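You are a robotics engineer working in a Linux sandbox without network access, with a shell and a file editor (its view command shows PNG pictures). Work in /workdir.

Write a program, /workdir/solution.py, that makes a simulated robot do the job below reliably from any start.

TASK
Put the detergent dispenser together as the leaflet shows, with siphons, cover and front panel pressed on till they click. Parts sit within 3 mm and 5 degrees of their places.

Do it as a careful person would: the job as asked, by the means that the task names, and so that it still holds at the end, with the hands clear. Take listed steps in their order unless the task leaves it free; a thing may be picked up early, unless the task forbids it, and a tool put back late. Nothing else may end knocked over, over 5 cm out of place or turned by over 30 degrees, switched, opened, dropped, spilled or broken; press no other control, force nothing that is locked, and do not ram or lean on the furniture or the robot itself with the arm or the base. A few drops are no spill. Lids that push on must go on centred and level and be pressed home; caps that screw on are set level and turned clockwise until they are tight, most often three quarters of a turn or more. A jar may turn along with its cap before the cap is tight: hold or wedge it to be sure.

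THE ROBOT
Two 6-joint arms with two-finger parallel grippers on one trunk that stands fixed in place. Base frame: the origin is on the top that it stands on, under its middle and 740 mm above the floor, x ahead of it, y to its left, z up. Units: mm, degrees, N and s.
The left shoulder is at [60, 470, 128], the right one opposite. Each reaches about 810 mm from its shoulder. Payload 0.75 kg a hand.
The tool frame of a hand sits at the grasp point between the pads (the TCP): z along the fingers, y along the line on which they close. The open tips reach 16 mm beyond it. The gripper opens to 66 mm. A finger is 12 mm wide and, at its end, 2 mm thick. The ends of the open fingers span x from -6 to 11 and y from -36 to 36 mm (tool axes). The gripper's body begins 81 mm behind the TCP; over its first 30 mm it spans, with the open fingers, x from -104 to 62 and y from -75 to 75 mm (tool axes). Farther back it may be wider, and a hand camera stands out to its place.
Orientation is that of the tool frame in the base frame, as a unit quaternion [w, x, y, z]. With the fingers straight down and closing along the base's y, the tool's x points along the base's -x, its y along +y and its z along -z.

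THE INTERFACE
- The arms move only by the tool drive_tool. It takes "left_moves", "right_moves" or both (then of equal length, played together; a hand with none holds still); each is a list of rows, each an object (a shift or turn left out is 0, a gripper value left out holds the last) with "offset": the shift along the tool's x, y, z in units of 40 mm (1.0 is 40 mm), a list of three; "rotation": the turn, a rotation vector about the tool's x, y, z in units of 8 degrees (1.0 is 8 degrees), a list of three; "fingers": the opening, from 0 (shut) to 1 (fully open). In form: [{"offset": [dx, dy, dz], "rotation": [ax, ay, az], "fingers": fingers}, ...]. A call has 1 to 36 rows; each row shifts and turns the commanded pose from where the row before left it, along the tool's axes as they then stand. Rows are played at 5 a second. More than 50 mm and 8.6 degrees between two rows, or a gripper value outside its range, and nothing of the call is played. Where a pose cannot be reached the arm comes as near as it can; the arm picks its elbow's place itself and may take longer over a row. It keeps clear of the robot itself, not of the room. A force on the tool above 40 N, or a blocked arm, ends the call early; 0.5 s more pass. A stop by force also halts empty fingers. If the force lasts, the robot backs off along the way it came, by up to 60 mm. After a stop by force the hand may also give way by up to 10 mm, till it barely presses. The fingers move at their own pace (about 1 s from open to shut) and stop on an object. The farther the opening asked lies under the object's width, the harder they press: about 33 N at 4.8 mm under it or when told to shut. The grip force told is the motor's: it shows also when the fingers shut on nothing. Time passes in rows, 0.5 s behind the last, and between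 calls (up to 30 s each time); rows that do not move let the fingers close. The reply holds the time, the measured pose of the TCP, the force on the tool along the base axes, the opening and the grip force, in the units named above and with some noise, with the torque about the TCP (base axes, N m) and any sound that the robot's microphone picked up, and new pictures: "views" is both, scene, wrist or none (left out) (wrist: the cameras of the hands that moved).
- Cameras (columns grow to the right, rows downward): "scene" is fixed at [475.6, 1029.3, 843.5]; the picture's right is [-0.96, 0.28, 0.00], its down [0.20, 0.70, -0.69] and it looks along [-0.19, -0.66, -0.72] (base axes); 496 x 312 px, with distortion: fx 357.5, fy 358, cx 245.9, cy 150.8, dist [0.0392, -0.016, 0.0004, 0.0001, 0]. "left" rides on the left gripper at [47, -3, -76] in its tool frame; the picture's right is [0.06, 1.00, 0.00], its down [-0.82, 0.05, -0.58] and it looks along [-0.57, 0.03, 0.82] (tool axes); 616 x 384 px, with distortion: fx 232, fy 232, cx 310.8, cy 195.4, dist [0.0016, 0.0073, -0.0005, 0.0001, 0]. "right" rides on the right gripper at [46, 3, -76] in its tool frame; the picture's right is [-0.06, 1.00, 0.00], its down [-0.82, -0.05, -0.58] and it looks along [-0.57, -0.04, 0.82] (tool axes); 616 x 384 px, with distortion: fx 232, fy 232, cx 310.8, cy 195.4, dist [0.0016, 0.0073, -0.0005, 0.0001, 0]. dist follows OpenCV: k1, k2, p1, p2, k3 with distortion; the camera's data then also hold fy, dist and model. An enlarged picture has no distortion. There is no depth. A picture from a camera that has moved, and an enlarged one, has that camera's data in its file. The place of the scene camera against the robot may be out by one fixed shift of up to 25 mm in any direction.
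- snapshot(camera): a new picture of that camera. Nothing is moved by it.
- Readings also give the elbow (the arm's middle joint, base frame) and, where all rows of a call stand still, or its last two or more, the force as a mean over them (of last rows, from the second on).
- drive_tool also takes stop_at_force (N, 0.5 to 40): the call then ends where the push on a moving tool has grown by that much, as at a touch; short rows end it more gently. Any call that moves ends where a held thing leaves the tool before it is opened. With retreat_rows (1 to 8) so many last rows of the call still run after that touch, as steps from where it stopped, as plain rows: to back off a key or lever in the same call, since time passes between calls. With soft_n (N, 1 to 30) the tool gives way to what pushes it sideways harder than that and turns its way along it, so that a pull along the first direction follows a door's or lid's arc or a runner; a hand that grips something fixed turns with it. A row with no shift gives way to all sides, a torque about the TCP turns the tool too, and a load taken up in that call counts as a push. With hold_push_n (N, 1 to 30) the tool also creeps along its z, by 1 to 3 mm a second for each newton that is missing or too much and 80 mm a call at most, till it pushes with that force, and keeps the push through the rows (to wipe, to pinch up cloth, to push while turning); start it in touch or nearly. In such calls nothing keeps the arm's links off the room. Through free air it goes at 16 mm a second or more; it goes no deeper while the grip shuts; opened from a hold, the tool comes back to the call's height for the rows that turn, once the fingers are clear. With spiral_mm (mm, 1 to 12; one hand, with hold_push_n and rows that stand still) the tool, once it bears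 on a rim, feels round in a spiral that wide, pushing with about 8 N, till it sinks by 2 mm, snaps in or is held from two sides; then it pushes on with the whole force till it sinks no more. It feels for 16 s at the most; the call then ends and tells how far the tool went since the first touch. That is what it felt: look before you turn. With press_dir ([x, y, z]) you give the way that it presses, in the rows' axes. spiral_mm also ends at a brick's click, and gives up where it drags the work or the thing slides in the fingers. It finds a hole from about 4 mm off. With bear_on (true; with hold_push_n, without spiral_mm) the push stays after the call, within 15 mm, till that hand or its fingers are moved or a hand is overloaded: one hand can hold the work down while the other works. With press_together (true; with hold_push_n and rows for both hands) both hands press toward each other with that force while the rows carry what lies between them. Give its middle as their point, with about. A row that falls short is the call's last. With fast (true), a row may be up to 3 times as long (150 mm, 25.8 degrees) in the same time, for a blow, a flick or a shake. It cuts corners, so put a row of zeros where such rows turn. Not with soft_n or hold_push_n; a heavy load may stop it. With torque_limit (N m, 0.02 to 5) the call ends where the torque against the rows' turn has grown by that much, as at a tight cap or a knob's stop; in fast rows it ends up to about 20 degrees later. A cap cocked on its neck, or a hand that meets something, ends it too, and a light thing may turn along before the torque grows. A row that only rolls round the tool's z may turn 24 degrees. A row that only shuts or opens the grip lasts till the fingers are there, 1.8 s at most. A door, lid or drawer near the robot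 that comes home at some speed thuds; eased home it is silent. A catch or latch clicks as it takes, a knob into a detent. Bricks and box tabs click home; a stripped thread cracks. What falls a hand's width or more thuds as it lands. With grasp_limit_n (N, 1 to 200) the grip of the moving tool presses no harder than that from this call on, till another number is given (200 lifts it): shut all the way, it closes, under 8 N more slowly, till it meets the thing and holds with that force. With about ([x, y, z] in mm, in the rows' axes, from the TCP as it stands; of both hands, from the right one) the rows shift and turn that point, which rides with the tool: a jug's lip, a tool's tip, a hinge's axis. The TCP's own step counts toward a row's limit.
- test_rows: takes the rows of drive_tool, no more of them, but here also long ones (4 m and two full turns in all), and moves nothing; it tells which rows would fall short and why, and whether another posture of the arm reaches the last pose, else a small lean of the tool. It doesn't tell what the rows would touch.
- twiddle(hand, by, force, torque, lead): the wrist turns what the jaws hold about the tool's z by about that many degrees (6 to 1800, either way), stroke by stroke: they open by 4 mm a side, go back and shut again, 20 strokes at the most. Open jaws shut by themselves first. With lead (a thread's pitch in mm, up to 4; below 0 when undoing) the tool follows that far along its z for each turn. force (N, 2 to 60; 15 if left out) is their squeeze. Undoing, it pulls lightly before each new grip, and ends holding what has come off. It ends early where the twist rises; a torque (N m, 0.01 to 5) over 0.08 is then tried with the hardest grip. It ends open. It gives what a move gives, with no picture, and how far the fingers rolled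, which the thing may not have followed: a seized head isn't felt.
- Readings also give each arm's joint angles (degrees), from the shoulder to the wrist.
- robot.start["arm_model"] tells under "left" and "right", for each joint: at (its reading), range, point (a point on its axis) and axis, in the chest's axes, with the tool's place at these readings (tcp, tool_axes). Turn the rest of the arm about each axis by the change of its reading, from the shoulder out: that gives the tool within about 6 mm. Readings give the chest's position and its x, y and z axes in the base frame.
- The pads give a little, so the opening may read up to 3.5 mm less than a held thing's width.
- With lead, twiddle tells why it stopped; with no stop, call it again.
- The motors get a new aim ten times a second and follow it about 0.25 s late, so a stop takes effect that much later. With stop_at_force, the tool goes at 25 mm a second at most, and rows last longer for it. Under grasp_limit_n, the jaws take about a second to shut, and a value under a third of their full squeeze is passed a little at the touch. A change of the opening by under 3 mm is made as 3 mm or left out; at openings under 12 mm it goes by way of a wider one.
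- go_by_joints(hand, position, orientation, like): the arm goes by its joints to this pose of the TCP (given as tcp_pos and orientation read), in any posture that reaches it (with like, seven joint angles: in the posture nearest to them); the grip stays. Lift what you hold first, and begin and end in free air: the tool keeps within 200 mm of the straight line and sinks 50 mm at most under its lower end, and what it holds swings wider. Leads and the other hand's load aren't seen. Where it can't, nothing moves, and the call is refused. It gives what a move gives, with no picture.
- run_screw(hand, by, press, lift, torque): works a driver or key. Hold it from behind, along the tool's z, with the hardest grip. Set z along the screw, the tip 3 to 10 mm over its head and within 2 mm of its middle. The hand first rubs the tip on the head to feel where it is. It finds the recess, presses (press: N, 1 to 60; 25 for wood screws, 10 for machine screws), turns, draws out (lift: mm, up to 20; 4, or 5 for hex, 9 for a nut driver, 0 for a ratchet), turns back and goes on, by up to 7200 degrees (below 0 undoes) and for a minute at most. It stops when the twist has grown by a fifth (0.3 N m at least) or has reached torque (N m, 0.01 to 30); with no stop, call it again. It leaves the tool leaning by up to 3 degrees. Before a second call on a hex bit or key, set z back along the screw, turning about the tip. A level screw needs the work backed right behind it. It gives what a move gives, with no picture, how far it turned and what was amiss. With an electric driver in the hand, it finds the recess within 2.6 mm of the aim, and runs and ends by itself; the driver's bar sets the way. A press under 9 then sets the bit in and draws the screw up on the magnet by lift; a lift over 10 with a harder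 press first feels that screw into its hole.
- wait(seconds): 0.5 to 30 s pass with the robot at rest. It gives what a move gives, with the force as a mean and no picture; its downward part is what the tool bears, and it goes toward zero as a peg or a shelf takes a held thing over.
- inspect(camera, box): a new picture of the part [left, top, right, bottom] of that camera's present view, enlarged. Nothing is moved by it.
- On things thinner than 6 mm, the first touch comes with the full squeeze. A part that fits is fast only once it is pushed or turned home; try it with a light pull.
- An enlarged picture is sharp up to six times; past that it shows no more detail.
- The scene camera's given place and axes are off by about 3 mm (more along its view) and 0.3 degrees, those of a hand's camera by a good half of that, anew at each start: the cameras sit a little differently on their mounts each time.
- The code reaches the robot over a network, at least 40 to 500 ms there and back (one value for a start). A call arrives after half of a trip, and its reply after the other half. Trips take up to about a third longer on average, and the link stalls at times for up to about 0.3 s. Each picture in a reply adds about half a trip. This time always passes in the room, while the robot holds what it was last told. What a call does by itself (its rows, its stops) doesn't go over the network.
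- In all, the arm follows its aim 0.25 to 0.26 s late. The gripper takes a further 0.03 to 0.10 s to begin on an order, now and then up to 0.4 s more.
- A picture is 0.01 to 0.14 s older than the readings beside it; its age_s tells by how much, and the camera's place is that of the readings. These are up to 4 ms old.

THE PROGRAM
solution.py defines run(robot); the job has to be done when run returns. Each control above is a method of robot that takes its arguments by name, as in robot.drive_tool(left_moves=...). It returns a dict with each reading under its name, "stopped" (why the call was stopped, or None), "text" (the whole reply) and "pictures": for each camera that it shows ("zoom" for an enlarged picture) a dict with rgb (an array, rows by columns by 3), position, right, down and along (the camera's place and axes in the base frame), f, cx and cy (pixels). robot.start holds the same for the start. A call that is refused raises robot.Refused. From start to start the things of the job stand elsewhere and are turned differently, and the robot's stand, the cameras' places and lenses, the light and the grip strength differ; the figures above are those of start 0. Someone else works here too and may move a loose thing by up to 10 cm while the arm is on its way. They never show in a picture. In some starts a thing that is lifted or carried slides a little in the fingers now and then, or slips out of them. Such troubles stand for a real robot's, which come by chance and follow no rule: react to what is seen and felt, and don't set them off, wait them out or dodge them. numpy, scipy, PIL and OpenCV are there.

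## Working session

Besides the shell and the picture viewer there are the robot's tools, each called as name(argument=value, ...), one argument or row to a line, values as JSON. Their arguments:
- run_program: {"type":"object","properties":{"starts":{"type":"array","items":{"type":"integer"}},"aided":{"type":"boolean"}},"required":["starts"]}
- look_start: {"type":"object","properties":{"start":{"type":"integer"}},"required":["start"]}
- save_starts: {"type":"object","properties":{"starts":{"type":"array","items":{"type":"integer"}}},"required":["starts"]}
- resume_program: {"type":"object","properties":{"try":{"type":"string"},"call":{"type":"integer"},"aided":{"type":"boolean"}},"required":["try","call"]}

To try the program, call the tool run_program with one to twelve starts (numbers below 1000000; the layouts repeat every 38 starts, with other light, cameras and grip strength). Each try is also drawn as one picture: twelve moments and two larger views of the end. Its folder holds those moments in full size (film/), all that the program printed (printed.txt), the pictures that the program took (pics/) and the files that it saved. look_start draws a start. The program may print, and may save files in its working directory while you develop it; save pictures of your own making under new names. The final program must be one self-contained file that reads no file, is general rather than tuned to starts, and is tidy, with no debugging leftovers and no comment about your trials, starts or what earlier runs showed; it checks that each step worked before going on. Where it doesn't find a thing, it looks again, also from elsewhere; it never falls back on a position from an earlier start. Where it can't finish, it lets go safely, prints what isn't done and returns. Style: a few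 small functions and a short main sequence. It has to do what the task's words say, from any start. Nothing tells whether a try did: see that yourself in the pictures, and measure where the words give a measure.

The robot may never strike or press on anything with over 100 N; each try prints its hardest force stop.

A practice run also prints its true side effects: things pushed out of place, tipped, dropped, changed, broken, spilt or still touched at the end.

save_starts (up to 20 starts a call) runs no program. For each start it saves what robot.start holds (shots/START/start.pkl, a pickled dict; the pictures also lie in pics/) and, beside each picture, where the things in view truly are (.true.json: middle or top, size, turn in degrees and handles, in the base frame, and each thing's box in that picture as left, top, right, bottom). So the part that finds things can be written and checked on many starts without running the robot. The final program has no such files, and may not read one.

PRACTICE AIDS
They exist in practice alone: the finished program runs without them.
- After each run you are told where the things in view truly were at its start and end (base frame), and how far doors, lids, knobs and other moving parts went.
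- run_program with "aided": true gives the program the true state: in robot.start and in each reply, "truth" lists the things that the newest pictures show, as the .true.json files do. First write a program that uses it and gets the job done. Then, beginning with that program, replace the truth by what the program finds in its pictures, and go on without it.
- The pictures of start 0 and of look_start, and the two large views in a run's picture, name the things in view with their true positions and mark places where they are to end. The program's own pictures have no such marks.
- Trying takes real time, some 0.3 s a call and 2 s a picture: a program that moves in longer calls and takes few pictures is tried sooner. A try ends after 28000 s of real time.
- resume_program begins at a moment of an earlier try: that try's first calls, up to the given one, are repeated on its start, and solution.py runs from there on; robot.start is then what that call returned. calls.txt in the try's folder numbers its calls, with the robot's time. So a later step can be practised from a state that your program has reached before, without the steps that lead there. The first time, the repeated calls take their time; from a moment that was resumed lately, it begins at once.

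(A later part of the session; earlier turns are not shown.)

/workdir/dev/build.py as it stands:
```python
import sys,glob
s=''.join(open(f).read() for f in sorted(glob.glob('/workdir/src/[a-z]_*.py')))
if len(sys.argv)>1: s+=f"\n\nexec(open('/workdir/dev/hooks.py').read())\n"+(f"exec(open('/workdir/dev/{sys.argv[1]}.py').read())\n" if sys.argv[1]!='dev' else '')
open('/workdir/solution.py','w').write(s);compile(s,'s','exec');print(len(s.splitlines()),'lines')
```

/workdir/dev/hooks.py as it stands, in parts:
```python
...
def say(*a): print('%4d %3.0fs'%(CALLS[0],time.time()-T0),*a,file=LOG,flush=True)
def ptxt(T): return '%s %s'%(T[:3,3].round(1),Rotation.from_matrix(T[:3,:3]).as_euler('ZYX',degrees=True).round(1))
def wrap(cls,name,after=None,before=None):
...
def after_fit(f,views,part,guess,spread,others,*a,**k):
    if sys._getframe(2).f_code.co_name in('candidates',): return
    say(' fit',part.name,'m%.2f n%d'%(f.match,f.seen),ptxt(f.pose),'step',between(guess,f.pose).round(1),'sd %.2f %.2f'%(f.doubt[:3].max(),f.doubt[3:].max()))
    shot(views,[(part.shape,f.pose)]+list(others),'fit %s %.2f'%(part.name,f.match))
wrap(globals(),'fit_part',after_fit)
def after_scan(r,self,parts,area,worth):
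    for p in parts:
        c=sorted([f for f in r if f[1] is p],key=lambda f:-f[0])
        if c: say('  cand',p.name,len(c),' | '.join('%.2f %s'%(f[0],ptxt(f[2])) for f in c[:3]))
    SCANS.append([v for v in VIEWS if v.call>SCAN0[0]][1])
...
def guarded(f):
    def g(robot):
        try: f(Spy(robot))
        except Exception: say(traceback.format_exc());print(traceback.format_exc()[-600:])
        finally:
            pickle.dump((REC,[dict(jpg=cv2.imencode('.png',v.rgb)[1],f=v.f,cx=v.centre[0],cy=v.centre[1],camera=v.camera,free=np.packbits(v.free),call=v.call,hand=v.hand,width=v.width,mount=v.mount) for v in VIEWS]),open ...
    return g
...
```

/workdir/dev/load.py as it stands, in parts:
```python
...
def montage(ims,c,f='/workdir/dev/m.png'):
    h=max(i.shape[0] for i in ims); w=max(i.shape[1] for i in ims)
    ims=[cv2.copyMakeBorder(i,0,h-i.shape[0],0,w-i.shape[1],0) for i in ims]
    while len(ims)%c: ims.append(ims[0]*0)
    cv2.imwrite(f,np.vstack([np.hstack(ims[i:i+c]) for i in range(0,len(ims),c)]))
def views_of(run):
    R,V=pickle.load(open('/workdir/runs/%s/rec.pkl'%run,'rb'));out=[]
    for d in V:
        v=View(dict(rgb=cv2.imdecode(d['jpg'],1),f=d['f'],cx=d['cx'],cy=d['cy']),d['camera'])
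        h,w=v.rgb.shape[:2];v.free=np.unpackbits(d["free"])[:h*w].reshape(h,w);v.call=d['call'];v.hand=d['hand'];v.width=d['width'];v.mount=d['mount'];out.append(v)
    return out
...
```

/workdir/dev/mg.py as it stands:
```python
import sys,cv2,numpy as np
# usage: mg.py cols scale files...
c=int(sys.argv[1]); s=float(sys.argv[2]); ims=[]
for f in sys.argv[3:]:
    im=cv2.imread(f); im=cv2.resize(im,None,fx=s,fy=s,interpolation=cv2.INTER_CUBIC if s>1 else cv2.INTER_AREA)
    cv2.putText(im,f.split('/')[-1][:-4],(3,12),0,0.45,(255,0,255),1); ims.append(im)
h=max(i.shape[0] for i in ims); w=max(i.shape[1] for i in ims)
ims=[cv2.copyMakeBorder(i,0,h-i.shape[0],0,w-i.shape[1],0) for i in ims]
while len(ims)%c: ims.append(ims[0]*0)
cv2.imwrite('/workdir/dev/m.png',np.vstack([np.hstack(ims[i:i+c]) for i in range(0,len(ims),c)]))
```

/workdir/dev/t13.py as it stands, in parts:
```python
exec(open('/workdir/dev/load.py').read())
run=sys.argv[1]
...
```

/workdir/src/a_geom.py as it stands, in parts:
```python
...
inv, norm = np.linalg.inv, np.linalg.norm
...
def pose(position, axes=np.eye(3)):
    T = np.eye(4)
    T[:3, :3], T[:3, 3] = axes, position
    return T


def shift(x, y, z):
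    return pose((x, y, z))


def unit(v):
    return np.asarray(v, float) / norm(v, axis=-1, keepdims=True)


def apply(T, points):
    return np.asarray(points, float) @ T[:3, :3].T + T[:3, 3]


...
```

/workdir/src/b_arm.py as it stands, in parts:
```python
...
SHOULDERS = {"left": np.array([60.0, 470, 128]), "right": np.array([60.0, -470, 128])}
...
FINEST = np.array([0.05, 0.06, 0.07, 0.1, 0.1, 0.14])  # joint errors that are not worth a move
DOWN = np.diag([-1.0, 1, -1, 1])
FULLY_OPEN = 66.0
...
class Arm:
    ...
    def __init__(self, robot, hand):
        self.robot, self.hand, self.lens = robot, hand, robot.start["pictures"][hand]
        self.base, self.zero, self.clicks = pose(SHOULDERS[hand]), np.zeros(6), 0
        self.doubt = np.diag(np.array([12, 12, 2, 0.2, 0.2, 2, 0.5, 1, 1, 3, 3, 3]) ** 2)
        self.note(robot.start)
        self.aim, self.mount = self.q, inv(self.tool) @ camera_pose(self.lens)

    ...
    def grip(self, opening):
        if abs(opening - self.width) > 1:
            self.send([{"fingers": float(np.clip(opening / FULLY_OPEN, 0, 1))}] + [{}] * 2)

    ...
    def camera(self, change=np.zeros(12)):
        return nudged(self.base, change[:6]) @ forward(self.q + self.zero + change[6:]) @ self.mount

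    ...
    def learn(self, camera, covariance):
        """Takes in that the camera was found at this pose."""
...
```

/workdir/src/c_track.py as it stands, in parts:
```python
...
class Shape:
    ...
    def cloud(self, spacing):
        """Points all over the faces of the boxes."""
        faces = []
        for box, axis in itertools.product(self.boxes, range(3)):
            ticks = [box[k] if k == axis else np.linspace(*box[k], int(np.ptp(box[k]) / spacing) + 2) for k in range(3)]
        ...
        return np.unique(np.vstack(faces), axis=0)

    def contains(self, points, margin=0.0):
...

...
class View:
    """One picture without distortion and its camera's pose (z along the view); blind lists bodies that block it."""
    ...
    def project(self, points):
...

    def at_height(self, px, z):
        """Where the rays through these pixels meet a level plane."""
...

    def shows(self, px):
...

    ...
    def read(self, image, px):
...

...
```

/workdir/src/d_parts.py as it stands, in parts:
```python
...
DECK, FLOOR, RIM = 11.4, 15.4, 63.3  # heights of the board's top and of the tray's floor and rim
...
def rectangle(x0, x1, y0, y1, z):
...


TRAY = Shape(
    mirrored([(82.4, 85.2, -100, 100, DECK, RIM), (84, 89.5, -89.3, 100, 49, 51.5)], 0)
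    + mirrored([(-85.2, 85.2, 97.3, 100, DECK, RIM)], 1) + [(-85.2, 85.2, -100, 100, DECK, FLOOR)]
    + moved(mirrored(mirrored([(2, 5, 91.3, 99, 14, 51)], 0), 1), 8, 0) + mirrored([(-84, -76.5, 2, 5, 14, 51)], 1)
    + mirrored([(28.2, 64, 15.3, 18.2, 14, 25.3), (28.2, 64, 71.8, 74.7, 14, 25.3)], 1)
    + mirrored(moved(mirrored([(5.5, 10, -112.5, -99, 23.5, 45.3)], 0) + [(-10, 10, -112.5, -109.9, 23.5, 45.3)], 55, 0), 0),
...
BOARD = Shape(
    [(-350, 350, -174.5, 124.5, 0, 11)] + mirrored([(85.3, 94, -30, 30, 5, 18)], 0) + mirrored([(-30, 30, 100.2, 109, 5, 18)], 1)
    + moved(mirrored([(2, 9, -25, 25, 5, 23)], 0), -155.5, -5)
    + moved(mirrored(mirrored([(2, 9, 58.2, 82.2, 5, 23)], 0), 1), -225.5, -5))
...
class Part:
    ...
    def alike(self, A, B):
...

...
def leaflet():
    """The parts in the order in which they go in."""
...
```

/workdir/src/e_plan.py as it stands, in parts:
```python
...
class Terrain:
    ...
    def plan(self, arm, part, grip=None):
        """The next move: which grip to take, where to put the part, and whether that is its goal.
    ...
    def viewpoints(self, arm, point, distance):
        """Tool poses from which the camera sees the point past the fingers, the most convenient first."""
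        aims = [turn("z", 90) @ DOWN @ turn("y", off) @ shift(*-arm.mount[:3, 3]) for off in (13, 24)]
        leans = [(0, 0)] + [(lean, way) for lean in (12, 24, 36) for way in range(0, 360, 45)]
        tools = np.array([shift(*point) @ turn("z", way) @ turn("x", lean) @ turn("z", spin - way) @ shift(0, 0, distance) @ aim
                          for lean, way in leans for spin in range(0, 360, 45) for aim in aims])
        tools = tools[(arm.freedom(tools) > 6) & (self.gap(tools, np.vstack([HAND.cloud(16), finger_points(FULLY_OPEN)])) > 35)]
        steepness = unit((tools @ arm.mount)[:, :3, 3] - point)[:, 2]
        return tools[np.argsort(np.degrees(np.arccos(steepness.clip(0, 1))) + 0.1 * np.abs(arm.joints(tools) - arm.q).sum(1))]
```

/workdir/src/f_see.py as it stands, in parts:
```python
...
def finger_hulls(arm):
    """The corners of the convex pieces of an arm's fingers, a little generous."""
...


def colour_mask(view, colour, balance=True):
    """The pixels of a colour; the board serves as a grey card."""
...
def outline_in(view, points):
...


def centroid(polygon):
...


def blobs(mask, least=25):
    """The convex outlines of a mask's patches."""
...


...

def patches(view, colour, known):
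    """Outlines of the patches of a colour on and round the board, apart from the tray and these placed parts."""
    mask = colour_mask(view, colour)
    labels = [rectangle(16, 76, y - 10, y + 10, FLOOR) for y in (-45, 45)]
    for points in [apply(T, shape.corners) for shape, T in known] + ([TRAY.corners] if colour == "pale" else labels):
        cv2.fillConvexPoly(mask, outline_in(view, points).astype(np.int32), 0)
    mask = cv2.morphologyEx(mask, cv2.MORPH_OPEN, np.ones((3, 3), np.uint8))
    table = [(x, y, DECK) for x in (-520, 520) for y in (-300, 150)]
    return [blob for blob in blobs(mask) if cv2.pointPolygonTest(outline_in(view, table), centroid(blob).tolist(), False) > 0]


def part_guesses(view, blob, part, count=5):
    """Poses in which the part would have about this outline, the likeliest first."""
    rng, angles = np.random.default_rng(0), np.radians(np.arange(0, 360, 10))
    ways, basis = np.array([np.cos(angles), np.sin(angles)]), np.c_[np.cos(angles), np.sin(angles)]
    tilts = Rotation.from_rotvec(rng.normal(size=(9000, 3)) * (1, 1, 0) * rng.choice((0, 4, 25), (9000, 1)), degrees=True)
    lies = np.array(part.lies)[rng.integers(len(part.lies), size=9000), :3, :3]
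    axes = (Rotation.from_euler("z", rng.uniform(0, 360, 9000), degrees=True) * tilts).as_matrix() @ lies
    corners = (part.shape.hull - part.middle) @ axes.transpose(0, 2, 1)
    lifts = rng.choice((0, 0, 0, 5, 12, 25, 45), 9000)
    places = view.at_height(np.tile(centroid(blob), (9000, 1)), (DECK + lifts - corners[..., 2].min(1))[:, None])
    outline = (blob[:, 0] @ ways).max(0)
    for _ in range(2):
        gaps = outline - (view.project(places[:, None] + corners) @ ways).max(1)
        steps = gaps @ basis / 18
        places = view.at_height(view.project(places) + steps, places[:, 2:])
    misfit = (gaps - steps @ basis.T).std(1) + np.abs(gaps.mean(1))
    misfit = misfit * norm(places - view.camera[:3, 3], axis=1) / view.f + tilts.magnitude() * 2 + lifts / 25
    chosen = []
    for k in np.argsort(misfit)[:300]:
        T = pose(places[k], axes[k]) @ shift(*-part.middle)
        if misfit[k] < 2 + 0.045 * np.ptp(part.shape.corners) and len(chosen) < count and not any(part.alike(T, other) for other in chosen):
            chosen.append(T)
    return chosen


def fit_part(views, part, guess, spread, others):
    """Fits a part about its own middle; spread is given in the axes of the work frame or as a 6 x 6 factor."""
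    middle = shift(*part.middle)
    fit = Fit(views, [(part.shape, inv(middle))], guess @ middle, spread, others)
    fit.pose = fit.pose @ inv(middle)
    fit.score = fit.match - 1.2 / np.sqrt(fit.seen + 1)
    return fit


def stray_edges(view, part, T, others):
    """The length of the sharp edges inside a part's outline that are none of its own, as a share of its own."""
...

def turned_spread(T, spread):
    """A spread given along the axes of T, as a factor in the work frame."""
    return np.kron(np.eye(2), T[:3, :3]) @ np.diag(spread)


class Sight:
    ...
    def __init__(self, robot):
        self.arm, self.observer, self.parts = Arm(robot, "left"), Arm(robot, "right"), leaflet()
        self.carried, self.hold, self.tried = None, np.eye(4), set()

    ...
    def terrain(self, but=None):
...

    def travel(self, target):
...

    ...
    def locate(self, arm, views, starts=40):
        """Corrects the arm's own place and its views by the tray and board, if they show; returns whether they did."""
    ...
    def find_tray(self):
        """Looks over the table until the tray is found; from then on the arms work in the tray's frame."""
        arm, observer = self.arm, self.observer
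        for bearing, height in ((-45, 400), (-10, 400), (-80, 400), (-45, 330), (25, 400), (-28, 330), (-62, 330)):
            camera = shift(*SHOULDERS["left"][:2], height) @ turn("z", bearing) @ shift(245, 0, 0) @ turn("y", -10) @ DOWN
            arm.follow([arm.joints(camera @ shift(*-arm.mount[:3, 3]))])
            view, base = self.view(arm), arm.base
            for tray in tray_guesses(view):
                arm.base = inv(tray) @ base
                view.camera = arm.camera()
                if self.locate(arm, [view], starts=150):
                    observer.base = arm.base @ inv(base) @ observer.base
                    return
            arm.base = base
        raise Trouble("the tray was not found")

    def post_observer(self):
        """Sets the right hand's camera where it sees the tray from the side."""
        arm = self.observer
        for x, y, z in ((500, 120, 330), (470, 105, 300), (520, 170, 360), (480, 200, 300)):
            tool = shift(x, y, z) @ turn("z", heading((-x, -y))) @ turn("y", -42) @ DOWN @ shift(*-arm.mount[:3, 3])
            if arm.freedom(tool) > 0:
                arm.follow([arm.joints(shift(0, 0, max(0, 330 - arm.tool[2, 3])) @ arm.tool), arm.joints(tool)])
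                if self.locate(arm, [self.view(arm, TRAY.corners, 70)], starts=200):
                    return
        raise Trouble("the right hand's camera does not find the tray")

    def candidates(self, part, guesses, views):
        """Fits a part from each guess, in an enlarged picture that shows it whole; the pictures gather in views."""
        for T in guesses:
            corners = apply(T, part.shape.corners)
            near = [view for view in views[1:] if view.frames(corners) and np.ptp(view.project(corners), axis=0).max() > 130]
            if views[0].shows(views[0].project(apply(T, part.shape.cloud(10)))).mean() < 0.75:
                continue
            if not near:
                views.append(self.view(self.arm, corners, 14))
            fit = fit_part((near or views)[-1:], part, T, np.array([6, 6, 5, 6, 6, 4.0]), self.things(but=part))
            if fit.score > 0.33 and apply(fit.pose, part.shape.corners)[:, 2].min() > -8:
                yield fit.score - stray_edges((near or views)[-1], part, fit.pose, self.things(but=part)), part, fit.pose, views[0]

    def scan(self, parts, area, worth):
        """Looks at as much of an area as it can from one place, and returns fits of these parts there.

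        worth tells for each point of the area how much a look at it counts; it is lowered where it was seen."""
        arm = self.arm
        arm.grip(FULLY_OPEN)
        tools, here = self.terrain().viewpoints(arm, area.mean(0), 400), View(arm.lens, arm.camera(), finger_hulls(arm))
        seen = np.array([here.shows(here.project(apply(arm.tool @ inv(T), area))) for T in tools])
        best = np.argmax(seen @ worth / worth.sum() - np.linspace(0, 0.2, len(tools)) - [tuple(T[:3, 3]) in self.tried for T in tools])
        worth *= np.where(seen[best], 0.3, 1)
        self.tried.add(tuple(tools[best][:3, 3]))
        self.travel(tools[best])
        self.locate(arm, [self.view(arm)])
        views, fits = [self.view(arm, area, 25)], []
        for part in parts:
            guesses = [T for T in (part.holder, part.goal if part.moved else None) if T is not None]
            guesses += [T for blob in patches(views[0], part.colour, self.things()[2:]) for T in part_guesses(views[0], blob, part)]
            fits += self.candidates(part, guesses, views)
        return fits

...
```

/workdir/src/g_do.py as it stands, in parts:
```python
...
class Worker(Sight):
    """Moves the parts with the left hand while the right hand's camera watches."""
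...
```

View /workdir/dev/m.png

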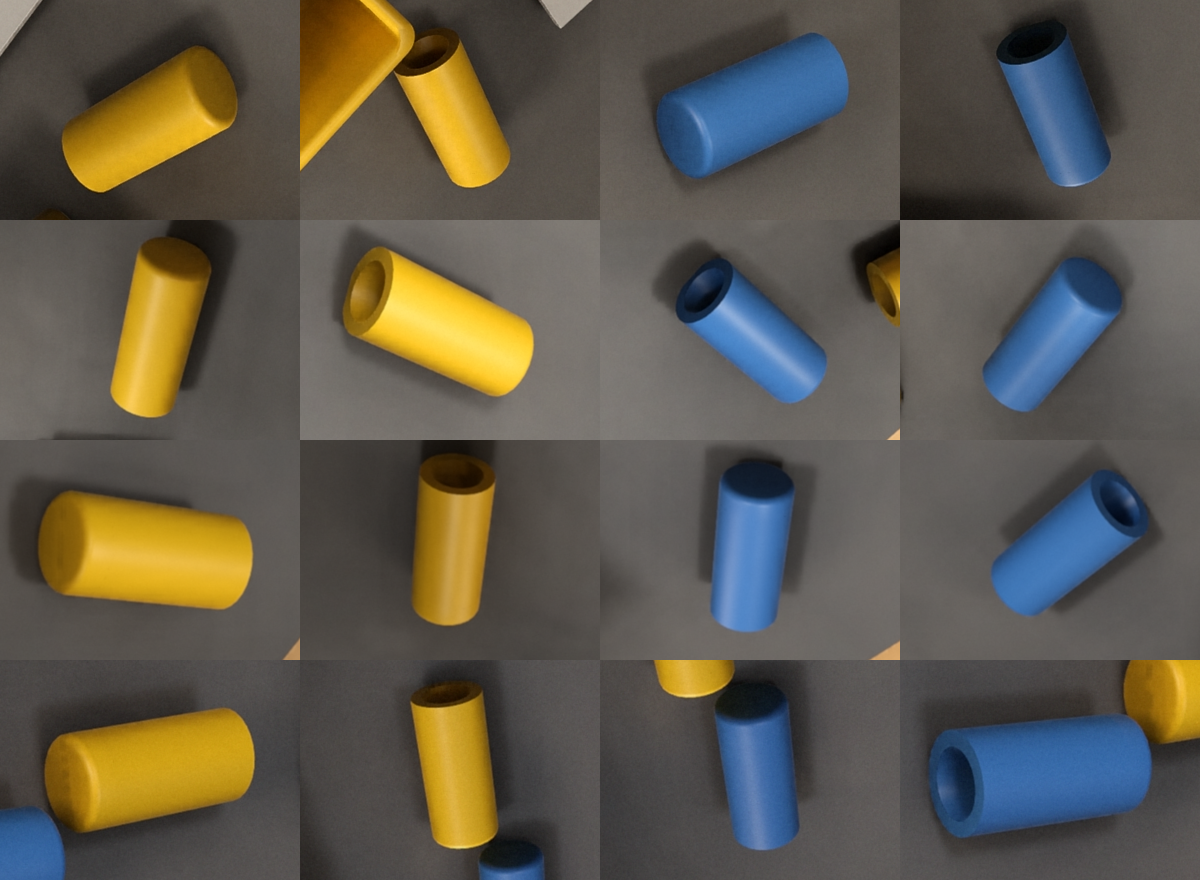

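```bash
cd /workdir; python3 - <<'E'
def sub(f,a,b):
    s=open(f).read();assert s.count(a)==1,(f,a,s.count(a));open(f,'w').write(s.replace(a,b))
f='src/f_see.py'
s=open(f).read()
a=s.index('def patches(');b=s.index('def fit_part(')
s=s[:a]+'''def patches(view, colour, known):
    """The patches of a colour on and round the board, apart from the tray and these known parts: for each its
    convex outline, and which of its corners are cut off by something."""
    clear = view.free.copy()
    labels = [rectangle(16, 76, y - 10, y + 10, FLOOR) for y in (-45, 45)]
    for points in [apply(p.pose, p.shape.hull) for p in known if p.colour == colour] + ([TRAY.corners] if colour == "pale" else labels):
        cv2.fillConvexPoly(clear, outline_in(view, points).astype(np.int32), 0)
    mask = cv2.morphologyEx(colour_mask(view, colour) & clear, cv2.MORPH_OPEN, np.ones((3, 3), np.uint8))
    for part in known:
        cv2.fillConvexPoly(clear, outline_in(view, apply(part.pose, part.shape.hull)).astype(np.int32), 0)
    clear, table = cv2.erode(clear, np.ones((7, 7), np.uint8)), outline_in(view, [(x, y, DECK) for x in (-520, 520) for y in (-300, 150)])
    return [(blob, clear[tuple(blob[:, 0, ::-1].T.astype(int))] == 0) for blob in blobs(mask)
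            if cv2.pointPolygonTest(table, centroid(blob).tolist(), False) > 0]


def part_guesses(view, blob, cut, part, count=4):
    """Poses in which the part would have about this outline, the likeliest first."""
    rng, angles = np.random.default_rng(0), np.radians(np.arange(0, 360, 10))
    ways = np.array([np.cos(angles), np.sin(angles)])
    outline, whole = (blob[:, 0] @ ways).max(0), ~cut[(blob[:, 0] @ ways).argmax(0)]
    if whole.sum() < 14:
        return []
    tilts = Rotation.from_rotvec(rng.normal(size=(9000, 3)) * (1, 1, 0) * rng.choice((0, 4, 25), (9000, 1)), degrees=True)
    lies = np.array(part.lies)[rng.integers(len(part.lies), size=9000), :3, :3]
    axes = (Rotation.from_euler("z", rng.uniform(0, 360, 9000), degrees=True) * tilts).as_matrix() @ lies
    corners = (part.shape.hull - part.middle) @ axes.transpose(0, 2, 1)
    lifts = rng.choice((0, 0, 0, 5, 12, 25, 45), 9000)
    places = view.at_height(np.tile(centroid(blob), (9000, 1)), (DECK + lifts - corners[..., 2].min(1))[:, None])
    for _ in range(3):
        gaps = outline - (view.project(places[:, None] + corners) @ ways).max(1)
        places = view.at_height(view.project(places) + gaps[:, whole] @ np.linalg.pinv(ways[:, whole]), places[:, 2:])
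    misfit = np.sqrt((np.where(whole, gaps, gaps.clip(0)) ** 2).mean(1))
    misfit = misfit * norm(places - view.camera[:3, 3], axis=1) / view.f + tilts.magnitude() * 2 + lifts / 25
    chosen = []
    for k in np.argsort(misfit)[:300]:
        T = pose(places[k], axes[k]) @ shift(*-part.middle)
        if misfit[k] < 2 + 0.04 * np.ptp(part.shape.corners) and len(chosen) < count and not any(part.alike(T, other) for other in chosen):
            chosen.append(T)
    return chosen


'''+s[b:]
a=s.index('    def candidates(')
s=s[:a]+'''    def visit(self, tool):
        """Takes the camera to a viewpoint; returns whether it knows its place there."""
        arm = self.arm
        arm.grip(FULLY_OPEN)
        self.travel(tool)
        views = [self.view(arm)]
        if self.locate(arm, views):
            return True
        arm.doubt = arm.doubt + UNSURE
        return self.locate(arm, views, starts=300)

    def look_over(self, middle, reach, views):
        """Adds a view that shows as much as it can of a square area, from a side that is new."""
        arm, ticks = self.arm, np.linspace(-reach, reach, 15)
        area = np.array([(middle[0] + x, middle[1] + y, 2 * DECK) for x in ticks for y in ticks])
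        tools, here = self.terrain().viewpoints(arm, area.mean(0), 250 + reach), View(arm.lens, arm.camera(), finger_hulls(arm))
        earlier = np.array([view.shows(view.project(area)) for view in views]).reshape(-1, len(area))
        worth, ways = 0.5 ** earlier.sum(0), unit((tools @ arm.mount)[:, :3, 3] - area.mean(0))
        apart = [norm(ways - unit(view.camera[:3, 3] - area.mean(0)), axis=1) for view, shown in zip(views, earlier) if shown.mean() > 0.4]
        seen = np.array([here.shows(here.project(apply(arm.tool @ inv(T), area))) for T in tools]) @ worth / worth.sum()
        if self.visit(tools[np.argmax(seen + np.min(apart + [np.full(len(tools), 0.35)], axis=0) - 0.8 * (1 - ways[:, 2]) - np.linspace(0, 0.1, len(tools)))]):
            views.append(self.view(arm, area, 15))

    def search(self, wanted, *points):
        """Looks for the parts whose place is unknown, round these points and all over, till the wanted one is found."""
        areas = [(p, 90) for p in points] + [((230, -15), 140), ((-215, -15), 130), ((-350, -15), 110)]
        further, views = [((x, y), 140) for y in (-15, -180) for x in (0, 280, -280)], []
        while areas and any(p.pose is None for p in self.parts):
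            area, count = areas.pop(0), len(views)
            for _ in range(2):
                self.look_over(*area, views)
            recognise(self.parts, views, views[count:])
            if not areas and wanted.pose is None and further and len(views) < 24:
                areas = [further.pop(0)]
'''
a=s.index('def turned_spread(')
s=s[:a]+'''def recognise(parts, views, newest):
    """Gives the missing parts their poses where a guess from the newest views holds in two or more views."""
    known, missing, found = [p for p in parts if p.pose is not None], [p for p in parts if p.pose is None], []
    others = [(TRAY, np.eye(4)), (BOARD, np.eye(4))] + [(p.shape, p.pose) for p in known]
    for part in missing:
        guesses = [T for T in (part.holder, part.goal if part.moved else None) if T is not None]
        for view in newest:
            guesses += [T for patch in patches(view, part.colour, known) for T in part_guesses(view, *patch, part)]
        for T in guesses:
            showing = [view for view in views if view.shows(view.project(apply(T, part.shape.cloud(10)))).mean() > 0.6][-4:]
            fit = fit_part(showing, part, T, np.array([7, 7, 7, 6, 6, 4.0]), others)
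            if len(showing) > 1 and fit.score > 0.3 and apply(fit.pose, part.shape.corners)[:, 2].min() > -8:
                found.append((fit.score - np.mean([stray_edges(view, part, fit.pose, others) for view in showing]), part, fit.pose))
    for rank, part, T in sorted(found, key=lambda f: -f[0]):
        inside = apply(T, part.shape.cloud(10))
        clash = max(p.shape.contains(apply(inv(p.pose), inside), 6 if p.colour == part.colour else -1).mean() if p.pose is not None else 0 for p in parts)
        if part.pose is None and rank > 0.25 and clash < 0.3:
            part.pose = T
    return found


def roughness(view, part, z):
    """How uneven the brightness is over the middle of a tube's end face."""
    face = [(x, y, z) for x in np.arange(-6.3, 6.4, 0.3) for y in np.arange(-6.3, 6.4, 0.3) if np.hypot(x, y) < 6.3]
    grey = view.read(view.planes[..., 0], view.project(apply(part.pose, face))[None])
    return grey.std() / grey.mean()


'''+s[a:]
s=s.replace("self.carried, self.hold, self.tried = None, np.eye(4), set()","self.carried, self.hold = None, np.eye(4)")
s=s.replace('''                if self.locate(arm, [view], starts=150):
                    observer.base = arm.base @ inv(base) @ observer.base
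                    return
''','''                if self.locate(arm, [view], starts=150):
                    arm.doubt = arm.doubt + np.diag([40, 40, 0, 0, 0, 8] + [0] * 6) ** 2 + UNSURE
                    return arm.learn(arm.camera(), np.diag([1.5, 1.5, 1, 0.25, 0.25, 0.15]) ** 2)
''').replace("        arm, observer = self.arm, self.observer\n        for bearing","        arm = self.arm\n        for bearing")
s=s.replace('''        arm = self.observer
        for x, y, z''','''        arm = self.observer
        arm.base = self.arm.base @ shift(*SHOULDERS["right"] - SHOULDERS["left"])
        for x, y, z''').replace("TRAY.corners, 70)], starts=200)","TRAY.corners, 70)], starts=300)")
open(f,'w').write(s)
f='src/b_arm.py'
sub(f,"self.doubt = np.diag(np.array([12, 12, 2, 0.2, 0.2, 2, 0.5, 1, 1, 3, 3, 3]) ** 2)","self.doubt = UNSURE")
sub(f,"DOWN = np.diag","UNSURE = np.diag([12, 12, 2, 0.2, 0.2, 2, 0.5, 1, 1, 3, 3, 4]) ** 2  # of an arm's base and joint readings\nDOWN = np.diag")
sub('src/e_plan.py',"for off in (13, 24)]","for off in (7, 15, 24)]")
h='dev/hooks.py'
s=open(h).read();a=s.index('def after_scan(');b=s.index("NAMES=")
s=s[:a]+'''def after_rec(r,parts,views,newest):
    for p in parts:
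        c=sorted([f for f in r if f[1] is p],key=lambda f:-f[0])
        if c: say('  cand',p.name,len(c),' | '.join('%.2f %s'%(f[0],ptxt(f[2])) for f in c[:2]))
    SCANS.extend(newest)
    for v in newest: v.survey=True
SCANS=[]
wrap(globals(),'recognise',after_rec)
'''+s[b:]
s=s.replace("in('candidates',)","in('recognise',)").replace("mount=v.mount)","mount=v.mount,survey=getattr(v,'survey',False))")
open(h,'w').write(s)
sub('dev/load.py',"v.mount=d['mount'];","v.mount=d['mount'];v.survey=d.get('survey');")
E
cat > dev/t14.py <<'E'
exec(open('/workdir/dev/load.py').read())
import re
for s in (1,24,34,31):
    V={v.call:v for v in views_of('017_start%d'%s)};p=leaflet()[4]
    for l in open('/workdir/runs/017_start%d/log.txt'%s):
        if ' fit ' in l and 'siphon' in l:
            a,b=[np.array(x.split(),float) for x in re.findall(r'\[([^\]]*)\]',l)[:2]];v=V[int(l[:4])]
            p.pose=pose(a,Rotation.from_euler('ZYX',b,degrees=True).as_matrix());e=apply(inv(p.pose),v.camera[:3,3])
            print('%.3f (%.0f)'%(roughness(v,p,35*(e[2]>0)),np.degrees(np.arcsin(abs(unit(e)[2])))),end='  ')
    print()
E
python3 dev/t14.py
cat > dev/e4.py <<'E'
def run(robot):
    s=Worker(robot);s.find_tray();s.search(s.parts[0]);s.post_observer()
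    pickle.dump([p.pose for p in s.parts],open('poses.pkl','wb'))
    for p in s.parts:
        if p.pose is None: continue
        try: s.terrain(p).plan(s.arm,p)
        except Trouble: pass
    p=s.parts[0]
    if p.pose is not None and abs(p.pose[2,2])<.8:
        mid=apply(p.pose,p.middle);s.visit(s.terrain().viewpoints(s.arm,mid,200)[0]);s.view(s.arm,mid+np.array([[-28,-28,0],[28,28,0],[28,-28,0],[-28,28,0]]))
run=guarded(run)
E
python3 dev/build.py e4
```

```text
0.035 (40)  0.270 (31)  0.051 (38)  0.150 (28)  
0.047 (36)  0.108 (28)  0.188 (38)  0.047 (32)  
0.042 (41)  0.110 (31)  0.067 (41)  0.196 (32)  
0.101 (41)  0.100 (20)  0.054 (39)  0.146 (32)  
1012 lines
```

```bash
cd /workdir; python3 - <<'E'
def sub(f,a,b):
    s=open(f).read();assert s.count(a)==1,(f,a,s.count(a));open(f,'w').write(s.replace(a,b))
f='src/f_see.py'
s=open(f).read();a=s.index('def roughness(');b=s.index('def turned_spread(')
s=s[:a]+'''def bore_contrast(view, part, z):
    """How sharply the brightness steps round the ring where a tube's end face would have its bore."""
    angles, radii = np.meshgrid(np.radians(np.arange(0, 360, 6)), np.arange(3.5, 6.6, 0.3))
    face = np.stack([radii * np.cos(angles), radii * np.sin(angles), z + 0 * radii], -1)
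    grey = np.log(view.read(view.planes[..., 0], view.project(apply(part.pose, face))))
    return np.median(np.ptp(grey, axis=0))


'''+s[b:]
open(f,'w').write(s)
sub('src/e_plan.py',"for lean in (12, 24, 36)","for lean in (12, 24, 36, 48)")
E
sed -i 's/roughness/bore_contrast/' dev/t14.py; python3 dev/t14.py;python3 dev/build.py e4
```

```text
0.050 (40)  0.362 (31)  0.044 (38)  0.361 (28)  
0.048 (36)  0.192 (28)  0.267 (38)  0.040 (32)  
0.047 (41)  0.232 (31)  0.045 (41)  0.245 (32)  
0.087 (41)  0.180 (20)  0.087 (39)  0.221 (32)  
1013 lines
```

run_program(
  starts=[39,24,27,34,31,10,20,25],
  aided=true,
)

```text
start 39: the program ran to its end; ended at 95 s after 25 calls; force stops 0; side effects: none; picture: runs/018_start39/film.png
truly, at the start (base frame, mm): long divider middle [466.0, 362.0, 28.0], turned 135.0 degrees; liquid baffle middle [465.0, 331.0, 38.0], turned -45.0 degrees; softener insert middle [283.0, 42.0, 31.0], turned -135.0 degrees; bleach insert middle [197.0, 98.0, 31.0], turned -40.0 degrees; softener siphon middle [185.0, 204.0, 19.0], turned 158.0 degrees; bleach siphon middle [129.0, 132.0, 19.0], turned -147.0 degrees; insert cover middle [148.0, 14.0, 24.0], turned -135.0 degrees; front panel middle [625.0, 469.0, 22.0], turned 136.0 degrees; detergent dispenser middle [356.0, 224.0, 37.0], turned -135.0 degrees; grey work board middle [343.0, 237.0, 12.0], turned -135.0 degrees
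truly, at the end (base frame, mm): long divider middle [466.0, 362.0, 28.0], turned 135.0 degrees; liquid baffle middle [465.0, 331.0, 38.0], turned -45.0 degrees; softener insert middle [283.0, 42.0, 31.0], turned -135.0 degrees; bleach insert middle [197.0, 98.0, 31.0], turned -40.0 degrees; softener siphon middle [185.0, 204.0, 19.0], turned 158.0 degrees; bleach siphon middle [129.0, 132.0, 19.0], turned -147.0 degrees; insert cover middle [148.0, 14.0, 24.0], turned -135.0 degrees; front panel middle [625.0, 469.0, 22.0], turned 136.0 degrees; detergent dispenser middle [356.0, 224.0, 37.0], turned -135.0 degrees; grey work board middle [343.0, 237.0, 12.0], turned -135.0 degrees; dispenser leaflet middle [546.0, 53.0, 133.0], turned -133.0 degrees; yellow t-shirt middle [-162.0, -115.0, 26.0], its own corners (two of the hem, then the upper outer ends) [[-155.0, -133.0, 1.0], [-138.0, -68.0, 1.0], [-127.0, -27.0, 5.0], [-166.0, -214.0, 1.0]], the middle of its top edge [-81.0, -34.0, 1.0], 24% lying open

start 24: the program ran to its end; ended at 92 s after 25 calls; force stops 0; side effects: none; picture: runs/018_start24/film.png
truly, at the start (base frame, mm): long divider middle [413.0, 331.0, 19.0], turned 138.0 degrees; liquid baffle middle [467.0, 332.0, 38.0], turned -45.0 degrees; softener insert middle [305.0, 64.0, 31.0], turned 163.0 degrees; bleach insert middle [190.0, 95.0, 31.0], turned -59.0 degrees; softener siphon middle [166.0, 183.0, 19.0], turned 49.0 degrees; bleach siphon middle [119.0, 167.0, 19.0], turned 115.0 degrees; insert cover middle [148.0, 14.0, 24.0], turned -135.0 degrees; front panel middle [582.0, 464.0, 25.0], turned 144.0 degrees; detergent dispenser middle [356.0, 224.0, 37.0], turned -135.0 degrees; grey work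 board middle [343.0, 237.0, 12.0], turned -135.0 degrees
truly, at the end (base frame, mm): long divider middle [413.0, 331.0, 19.0], turned 138.0 degrees; liquid baffle middle [467.0, 332.0, 38.0], turned -45.0 degrees; softener insert middle [305.0, 64.0, 31.0], turned 163.0 degrees; bleach insert middle [190.0, 95.0, 31.0], turned -59.0 degrees; softener siphon middle [166.0, 183.0, 19.0], turned 49.0 degrees; bleach siphon middle [119.0, 167.0, 19.0], turned 115.0 degrees; insert cover middle [148.0, 14.0, 24.0], turned -135.0 degrees; front panel middle [582.0, 464.0, 25.0], turned 144.0 degrees; detergent dispenser middle [356.0, 224.0, 37.0], turned -135.0 degrees; grey work board middle [343.0, 237.0, 12.0], turned -135.0 degrees; dispenser leaflet middle [557.0, 58.0, 133.0], turned -139.0 degrees; yellow t-shirt middle [-162.0, -115.0, 26.0], its own corners (two of the hem, then the upper outer ends) [[-155.0, -133.0, 1.0], [-138.0, -68.0, 1.0], [-127.0, -27.0, 5.0], [-166.0, -214.0, 1.0]], the middle of its top edge [-81.0, -34.0, 1.0], 24% lying open

start 27: the program ran to its end; ended at 89 s after 26 calls; force stops 0; side effects: none; picture: runs/018_start27/film.png
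truly, at the start (base frame, mm): long divider middle [405.0, 324.0, 29.0], turned 135.0 degrees; liquid baffle middle [467.0, 332.0, 38.0], turned -45.0 degrees; softener insert middle [342.0, 56.0, 31.0], turned 136.0 degrees; bleach insert middle [192.0, 115.0, 31.0], turned -167.0 degrees; softener siphon middle [173.0, 194.0, 29.0], turned -135.0 degrees; bleach siphon middle [131.0, 152.0, 29.0], turned -135.0 degrees; insert cover middle [148.0, 14.0, 24.0], turned -135.0 degrees; front panel middle [598.0, 475.0, 25.0], turned -40.0 degrees; detergent dispenser middle [356.0, 224.0, 37.0], turned -135.0 degrees; grey work board middle [343.0, 237.0, 12.0], turned -135.0 degrees; dispenser leaflet middle [592.0, 79.0, 133.0], turned -134.0 degrees
truly, at the end (base frame, mm): long divider middle [405.0, 324.0, 29.0], turned 135.0 degrees; liquid baffle middle [467.0, 332.0, 38.0], turned -45.0 degrees; softener insert middle [342.0, 56.0, 31.0], turned 136.0 degrees; bleach insert middle [192.0, 115.0, 31.0], turned -167.0 degrees; softener siphon middle [173.0, 194.0, 29.0], turned -135.0 degrees; bleach siphon middle [131.0, 152.0, 29.0], turned -135.0 degrees; insert cover middle [148.0, 14.0, 24.0], turned -135.0 degrees; front panel middle [598.0, 475.0, 25.0], turned -40.0 degrees; detergent dispenser middle [356.0, 224.0, 37.0], turned -135.0 degrees; grey work board middle [343.0, 237.0, 12.0], turned -135.0 degrees; dispenser leaflet middle [592.0, 79.0, 133.0], turned -134.0 degrees; yellow t-shirt middle [-162.0, -115.0, 26.0], its own corners (two of the hem, then the upper outer ends) [[-155.0, -133.0, 1.0], [-138.0, -68.0, 1.0], [-127.0, -27.0, 5.0], [-166.0, -214.0, 1.0]], the middle of its top edge [-81.0, -34.0, 1.0], 24% lying open

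start 34: the program ran to its end; ended at 111 s after 30 calls; force stops 0; side effects: none; picture: runs/018_start34/film.png
truly, at the start (base frame, mm): long divider middle [457.0, 392.0, 19.0], turned -8.0 degrees; liquid baffle middle [467.0, 332.0, 38.0], turned -45.0 degrees; softener insert middle [283.0, 42.0, 31.0], turned -135.0 degrees; bleach insert middle [243.0, 121.0, 31.0], turned 144.0 degrees; softener siphon middle [179.0, 213.0, 19.0], turned -91.0 degrees; bleach siphon middle [112.0, 156.0, 19.0], turned -4.0 degrees; insert cover middle [148.0, 14.0, 24.0], turned -135.0 degrees; front panel middle [568.0, 434.0, 47.0], turned 135.0 degrees; detergent dispenser middle [356.0, 224.0, 37.0], turned -135.0 degrees; grey work board middle [343.0, 237.0, 12.0], turned -135.0 degrees
truly, at the end (base frame, mm): long divider middle [457.0, 392.0, 19.0], turned -8.0 degrees; liquid baffle middle [467.0, 332.0, 38.0], turned -45.0 degrees; softener insert middle [283.0, 42.0, 31.0], turned -135.0 degrees; bleach insert middle [243.0, 121.0, 31.0], turned 144.0 degrees; softener siphon middle [179.0, 213.0, 19.0], turned -91.0 degrees; bleach siphon middle [112.0, 156.0, 19.0], turned -4.0 degrees; insert cover middle [148.0, 14.0, 24.0], turned -135.0 degrees; front panel middle [568.0, 434.0, 47.0], turned 135.0 degrees; detergent dispenser middle [356.0, 224.0, 37.0], turned -135.0 degrees; grey work board middle [343.0, 237.0, 12.0], turned -135.0 degrees; dispenser leaflet middle [549.0, 67.0, 133.0], turned -135.0 degrees; yellow t-shirt middle [-162.0, -115.0, 26.0], its own corners (two of the hem, then the upper outer ends) [[-155.0, -133.0, 1.0], [-138.0, -68.0, 1.0], [-127.0, -27.0, 5.0], [-166.0, -214.0, 1.0]], the middle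 of its top edge [-81.0, -34.0, 1.0], 24% lying open

start 31: the program ran to its end; ended at 89 s after 27 calls; force stops 0; side effects: none; picture: runs/018_start31/film.png
truly, at the start (base frame, mm): long divider middle [516.0, 382.0, 35.0], turned -45.0 degrees; liquid baffle middle [467.0, 332.0, 38.0], turned -45.0 degrees; softener insert middle [310.0, 42.0, 31.0], turned 104.0 degrees; bleach insert middle [231.0, 124.0, 31.0], turned 155.0 degrees; softener siphon middle [154.0, 181.0, 19.0], turned -54.0 degrees; bleach siphon middle [139.0, 141.0, 19.0], turned -17.0 degrees; insert cover middle [148.0, 14.0, 24.0], turned -135.0 degrees; front panel middle [616.0, 469.0, 24.0], turned -71.0 degrees; detergent dispenser middle [356.0, 224.0, 37.0], turned -135.0 degrees; grey work board middle [343.0, 237.0, 12.0], turned -135.0 degrees; dispenser leaflet middle [538.0, 33.0, 133.0], turned -133.0 degrees
truly, at the end (base frame, mm): long divider middle [516.0, 382.0, 35.0], turned -45.0 degrees; liquid baffle middle [467.0, 332.0, 38.0], turned -45.0 degrees; softener insert middle [310.0, 42.0, 31.0], turned 104.0 degrees; bleach insert middle [231.0, 124.0, 31.0], turned 155.0 degrees; softener siphon middle [154.0, 181.0, 19.0], turned -54.0 degrees; bleach siphon middle [139.0, 141.0, 19.0], turned -17.0 degrees; insert cover middle [148.0, 14.0, 24.0], turned -135.0 degrees; front panel middle [616.0, 469.0, 24.0], turned -71.0 degrees; detergent dispenser middle [356.0, 224.0, 37.0], turned -135.0 degrees; grey work board middle [343.0, 237.0, 12.0], turned -135.0 degrees; dispenser leaflet middle [538.0, 33.0, 133.0], turned -133.0 degrees; yellow t-shirt middle [-162.0, -115.0, 26.0], its own corners (two of the hem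, then the upper outer ends) [[-155.0, -133.0, 1.0], [-138.0, -68.0, 1.0], [-127.0, -27.0, 5.0], [-166.0, -214.0, 1.0]], the middle of its top edge [-81.0, -34.0, 1.0], 24% lying open

start 10: the program ran to its end; ended at 106 s after 33 calls; force stops 0; side effects: none; picture: runs/018_start10/film.png
truly, at the start (base frame, mm): long divider middle [520.0, 316.0, 21.0], turned -51.0 degrees; liquid baffle middle [465.0, 331.0, 38.0], turned -45.0 degrees; softener insert middle [283.0, 42.0, 31.0], turned -135.0 degrees; bleach insert middle [195.0, 110.0, 31.0], turned -159.0 degrees; softener siphon middle [173.0, 194.0, 29.0], turned -135.0 degrees; bleach siphon middle [131.0, 152.0, 29.0], turned -135.0 degrees; insert cover middle [148.0, 14.0, 24.0], turned -135.0 degrees; front panel middle [596.0, 471.0, 25.0], turned 39.0 degrees; detergent dispenser middle [356.0, 224.0, 37.0], turned -135.0 degrees; grey work board middle [343.0, 237.0, 12.0], turned -135.0 degrees
truly, at the end (base frame, mm): long divider middle [520.0, 316.0, 21.0], turned -51.0 degrees; liquid baffle middle [465.0, 331.0, 38.0], turned -45.0 degrees; softener insert middle [283.0, 42.0, 31.0], turned -135.0 degrees; bleach insert middle [195.0, 110.0, 31.0], turned -159.0 degrees; softener siphon middle [173.0, 194.0, 29.0], turned -135.0 degrees; bleach siphon middle [131.0, 152.0, 29.0], turned -135.0 degrees; insert cover middle [148.0, 14.0, 24.0], turned -135.0 degrees; front panel middle [596.0, 471.0, 25.0], turned 39.0 degrees; detergent dispenser middle [356.0, 224.0, 37.0], turned -135.0 degrees; grey work board middle [343.0, 237.0, 12.0], turned -135.0 degrees; dispenser leaflet middle [537.0, 43.0, 133.0], turned -135.0 degrees; yellow t-shirt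 middle [-162.0, -115.0, 26.0], its own corners (two of the hem, then the upper outer ends) [[-155.0, -133.0, 1.0], [-138.0, -68.0, 1.0], [-127.0, -27.0, 5.0], [-166.0, -214.0, 1.0]], the middle of its top edge [-81.0, -34.0, 1.0], 24% lying open

start 20: the program ran to its end; ended at 86 s after 25 calls; force stops 0; side effects: none; picture: runs/018_start20/film.png
truly, at the start (base frame, mm): long divider middle [447.0, 386.0, 21.0], turned 139.0 degrees; liquid baffle middle [465.0, 331.0, 38.0], turned -45.0 degrees; softener insert middle [274.0, 55.0, 31.0], turned -117.0 degrees; bleach insert middle [209.0, 137.0, 31.0], turned -21.0 degrees; softener siphon middle [173.0, 194.0, 29.0], turned -135.0 degrees; bleach siphon middle [131.0, 152.0, 29.0], turned -135.0 degrees; insert cover middle [148.0, 14.0, 24.0], turned -135.0 degrees; front panel middle [555.0, 432.0, 25.0], turned -32.0 degrees; detergent dispenser middle [356.0, 224.0, 37.0], turned -135.0 degrees; grey work board middle [343.0, 237.0, 12.0], turned -135.0 degrees
truly, at the end (base frame, mm): long divider middle [447.0, 386.0, 21.0], turned 139.0 degrees; liquid baffle middle [465.0, 331.0, 38.0], turned -45.0 degrees; softener insert middle [274.0, 55.0, 31.0], turned -117.0 degrees; bleach insert middle [209.0, 137.0, 31.0], turned -21.0 degrees; softener siphon middle [173.0, 194.0, 29.0], turned -135.0 degrees; bleach siphon middle [131.0, 152.0, 29.0], turned -135.0 degrees; insert cover middle [148.0, 14.0, 24.0], turned -135.0 degrees; front panel middle [555.0, 432.0, 25.0], turned -32.0 degrees; detergent dispenser middle [356.0, 224.0, 37.0], turned -135.0 degrees; grey work board middle [343.0, 237.0, 12.0], turned -135.0 degrees; dispenser leaflet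 middle [563.0, 56.0, 133.0], turned -133.0 degrees; yellow t-shirt middle [-162.0, -115.0, 26.0], its own corners (two of the hem, then the upper outer ends) [[-155.0, -133.0, 1.0], [-138.0, -68.0, 1.0], [-127.0, -27.0, 5.0], [-166.0, -214.0, 1.0]], the middle of its top edge [-81.0, -34.0, 1.0], 24% lying open

start 25: the program ran to its end; ended at 87 s after 24 calls; force stops 0; side effects: none; picture: runs/018_start25/film.png
truly, at the start (base frame, mm): long divider middle [491.0, 346.0, 22.0], turned -45.0 degrees; liquid baffle middle [465.0, 331.0, 38.0], turned -45.0 degrees; softener insert middle [283.0, 42.0, 31.0], turned -135.0 degrees; bleach insert middle [219.0, 106.0, 31.0], turned -135.0 degrees; softener siphon middle [157.0, 180.0, 19.0], turned 114.0 degrees; bleach siphon middle [131.0, 152.0, 29.0], turned -135.0 degrees; insert cover middle [148.0, 14.0, 24.0], turned -135.0 degrees; front panel middle [609.0, 471.0, 25.0], turned 120.0 degrees; detergent dispenser middle [356.0, 224.0, 37.0], turned -135.0 degrees; grey work board middle [343.0, 237.0, 12.0], turned -135.0 degrees; dispenser leaflet middle [496.0, 1.0, 133.0], turned -138.0 degrees
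truly, at the end (base frame, mm): long divider middle [491.0, 346.0, 22.0], turned -45.0 degrees; liquid baffle middle [465.0, 331.0, 38.0], turned -45.0 degrees; softener insert middle [283.0, 42.0, 31.0], turned -135.0 degrees; bleach insert middle [219.0, 106.0, 31.0], turned -135.0 degrees; softener siphon middle [157.0, 180.0, 19.0], turned 114.0 degrees; bleach siphon middle [131.0, 152.0, 29.0], turned -135.0 degrees; insert cover middle [148.0, 14.0, 24.0], turned -135.0 degrees; front panel middle [609.0, 471.0, 25.0], turned 120.0 degrees; detergent dispenser middle [356.0, 224.0, 37.0], turned -135.0 degrees; grey work board middle [343.0, 237.0, 12.0], turned -135.0 degrees; dispenser leaflet middle [496.0, 1.0, 133.0], turned -138.0 degrees; yellow t-shirt middle [-162.0, -115.0, 26.0], its own corners (two of the hem, then the upper outer ends) [[-155.0, -133.0, 1.0], [-138.0, -68.0, 1.0], [-127.0, -27.0, 5.0], [-166.0, -214.0, 1.0]], the middle of its top edge [-81.0, -34.0, 1.0], 24% lying open
```

```bash
cd /workdir; cat > dev/sr.py <<'E'
import sys,re,glob,numpy as np
for f in sorted(glob.glob('/workdir/runs/%s_start*/log.txt'%sys.argv[1])):
    out=[];rk={}
    for l in open(f):
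        m=re.search(r'cand (\D+) \d+ ([-\d.]+)',l)
        if m: rk[m[1]]=m[2]
        if 'FOUND' in l:
            n=re.search(r'FOUND ([a-z ]+) ',l)[1];v=[np.array(x.replace(',',' ').split(),float) for x in re.findall(r'\[([^\]\[]*)\]',l)]
            sh=''.join(w[:2] for w in n.split())
            out.append('%s --'%sh if '--' in l else '%s %s e%.0f'%(sh,rk.get(n),np.linalg.norm(v[2]-v[3])) if len(v)>3 else sh+'?')
        if re.search('FAILED|TROUBLE|Error',l): out.append(l[10:70].strip())
    print(f.split('/')[-2],'; '.join(out))
E
python3 dev/sr.py 018;  python3 dev/mg.py 3 0.7 runs/018_start27/v*search*
```

```text
018_start10 lodi 0.69 e1; liba 0.38 e3; blin 0.30 e2; soin --; blsi 0.43 e3; sosi 0.36 e2; co 0.66 e2; frpa 0.55 e3
018_start20 lodi 0.78 e2; liba 0.36 e2; blin 0.39 e1; soin 0.40 e1; blsi 0.52 e1; sosi 0.39 e1; co 0.66 e1; frpa 0.57 e2; TROUBLE the long divider lies where it can't be gripped
018_start24 lodi 0.70 e1; liba 0.42 e8; blin 0.26 e2; soin 0.37 e1; blsi 0.60 e2; sosi 0.44 e3; co 0.66 e2; frpa 0.52 e2; TROUBLE the long divider lies where it can't be gripped
018_start25 lodi 0.79 e1; liba 0.28 e3; blin 0.38 e1; soin 0.34 e1; blsi 0.52 e1; sosi 0.42 e1; co 0.67 e1; frpa 0.62 e1
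018_start27 lodi 0.43 e2; liba 0.29 e1; blin 0.31 e1; soin 0.27 e1; blsi 0.47 e2; sosi 0.42 e1; co 0.66 e2; frpa 0.59 e2
018_start31 lodi 0.60 e2; liba 0.30 e4; blin 0.31 e3; soin --; blsi 0.69 e4; sosi 0.46 e4; co 0.65 e2; frpa 0.58 e2
018_start34 lodi 0.71 e2; liba 0.39 e2; blin --; soin 0.27 e2; blsi 0.48 e3; sosi 0.38 e2; co 0.64 e2; frpa 0.60 e2
018_start39 lodi 0.65 e1; liba 0.44 e14; blin 0.33 e2; soin 0.29 e2; blsi 0.62 e4; sosi 0.48 e2; co 0.65 e2; frpa 0.58 e2; TROUBLE the long divider lies where it can't be gripped; TROUBLE the liquid baffle lies where it can't be gripped
```

View /workdir/dev/m.png

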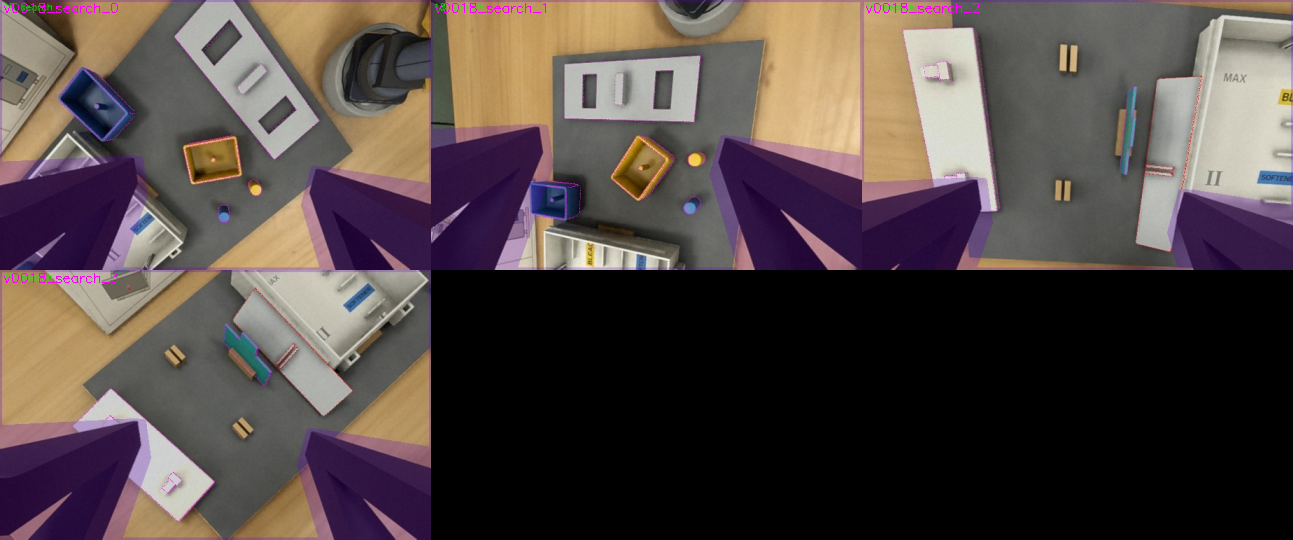

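```bash
cd /workdir; cat > dev/t15.py <<'E'
exec(open('/workdir/dev/load.py').read())
ims=[]
for s in (39,24,27,34,10,20,25):
    v=[v for v in views_of('018_start%d'%s) if v.hand=='left'][-1]
    h,w=v.rgb.shape[:2];ims.append(v.rgb[h//2-150:h//2+150,w//2-170:w//2+170,::-1].copy())
montage(ims,4,'/workdir/dev/m2.png')
E
python3 dev/t15.py
```

```text
(no output)
```

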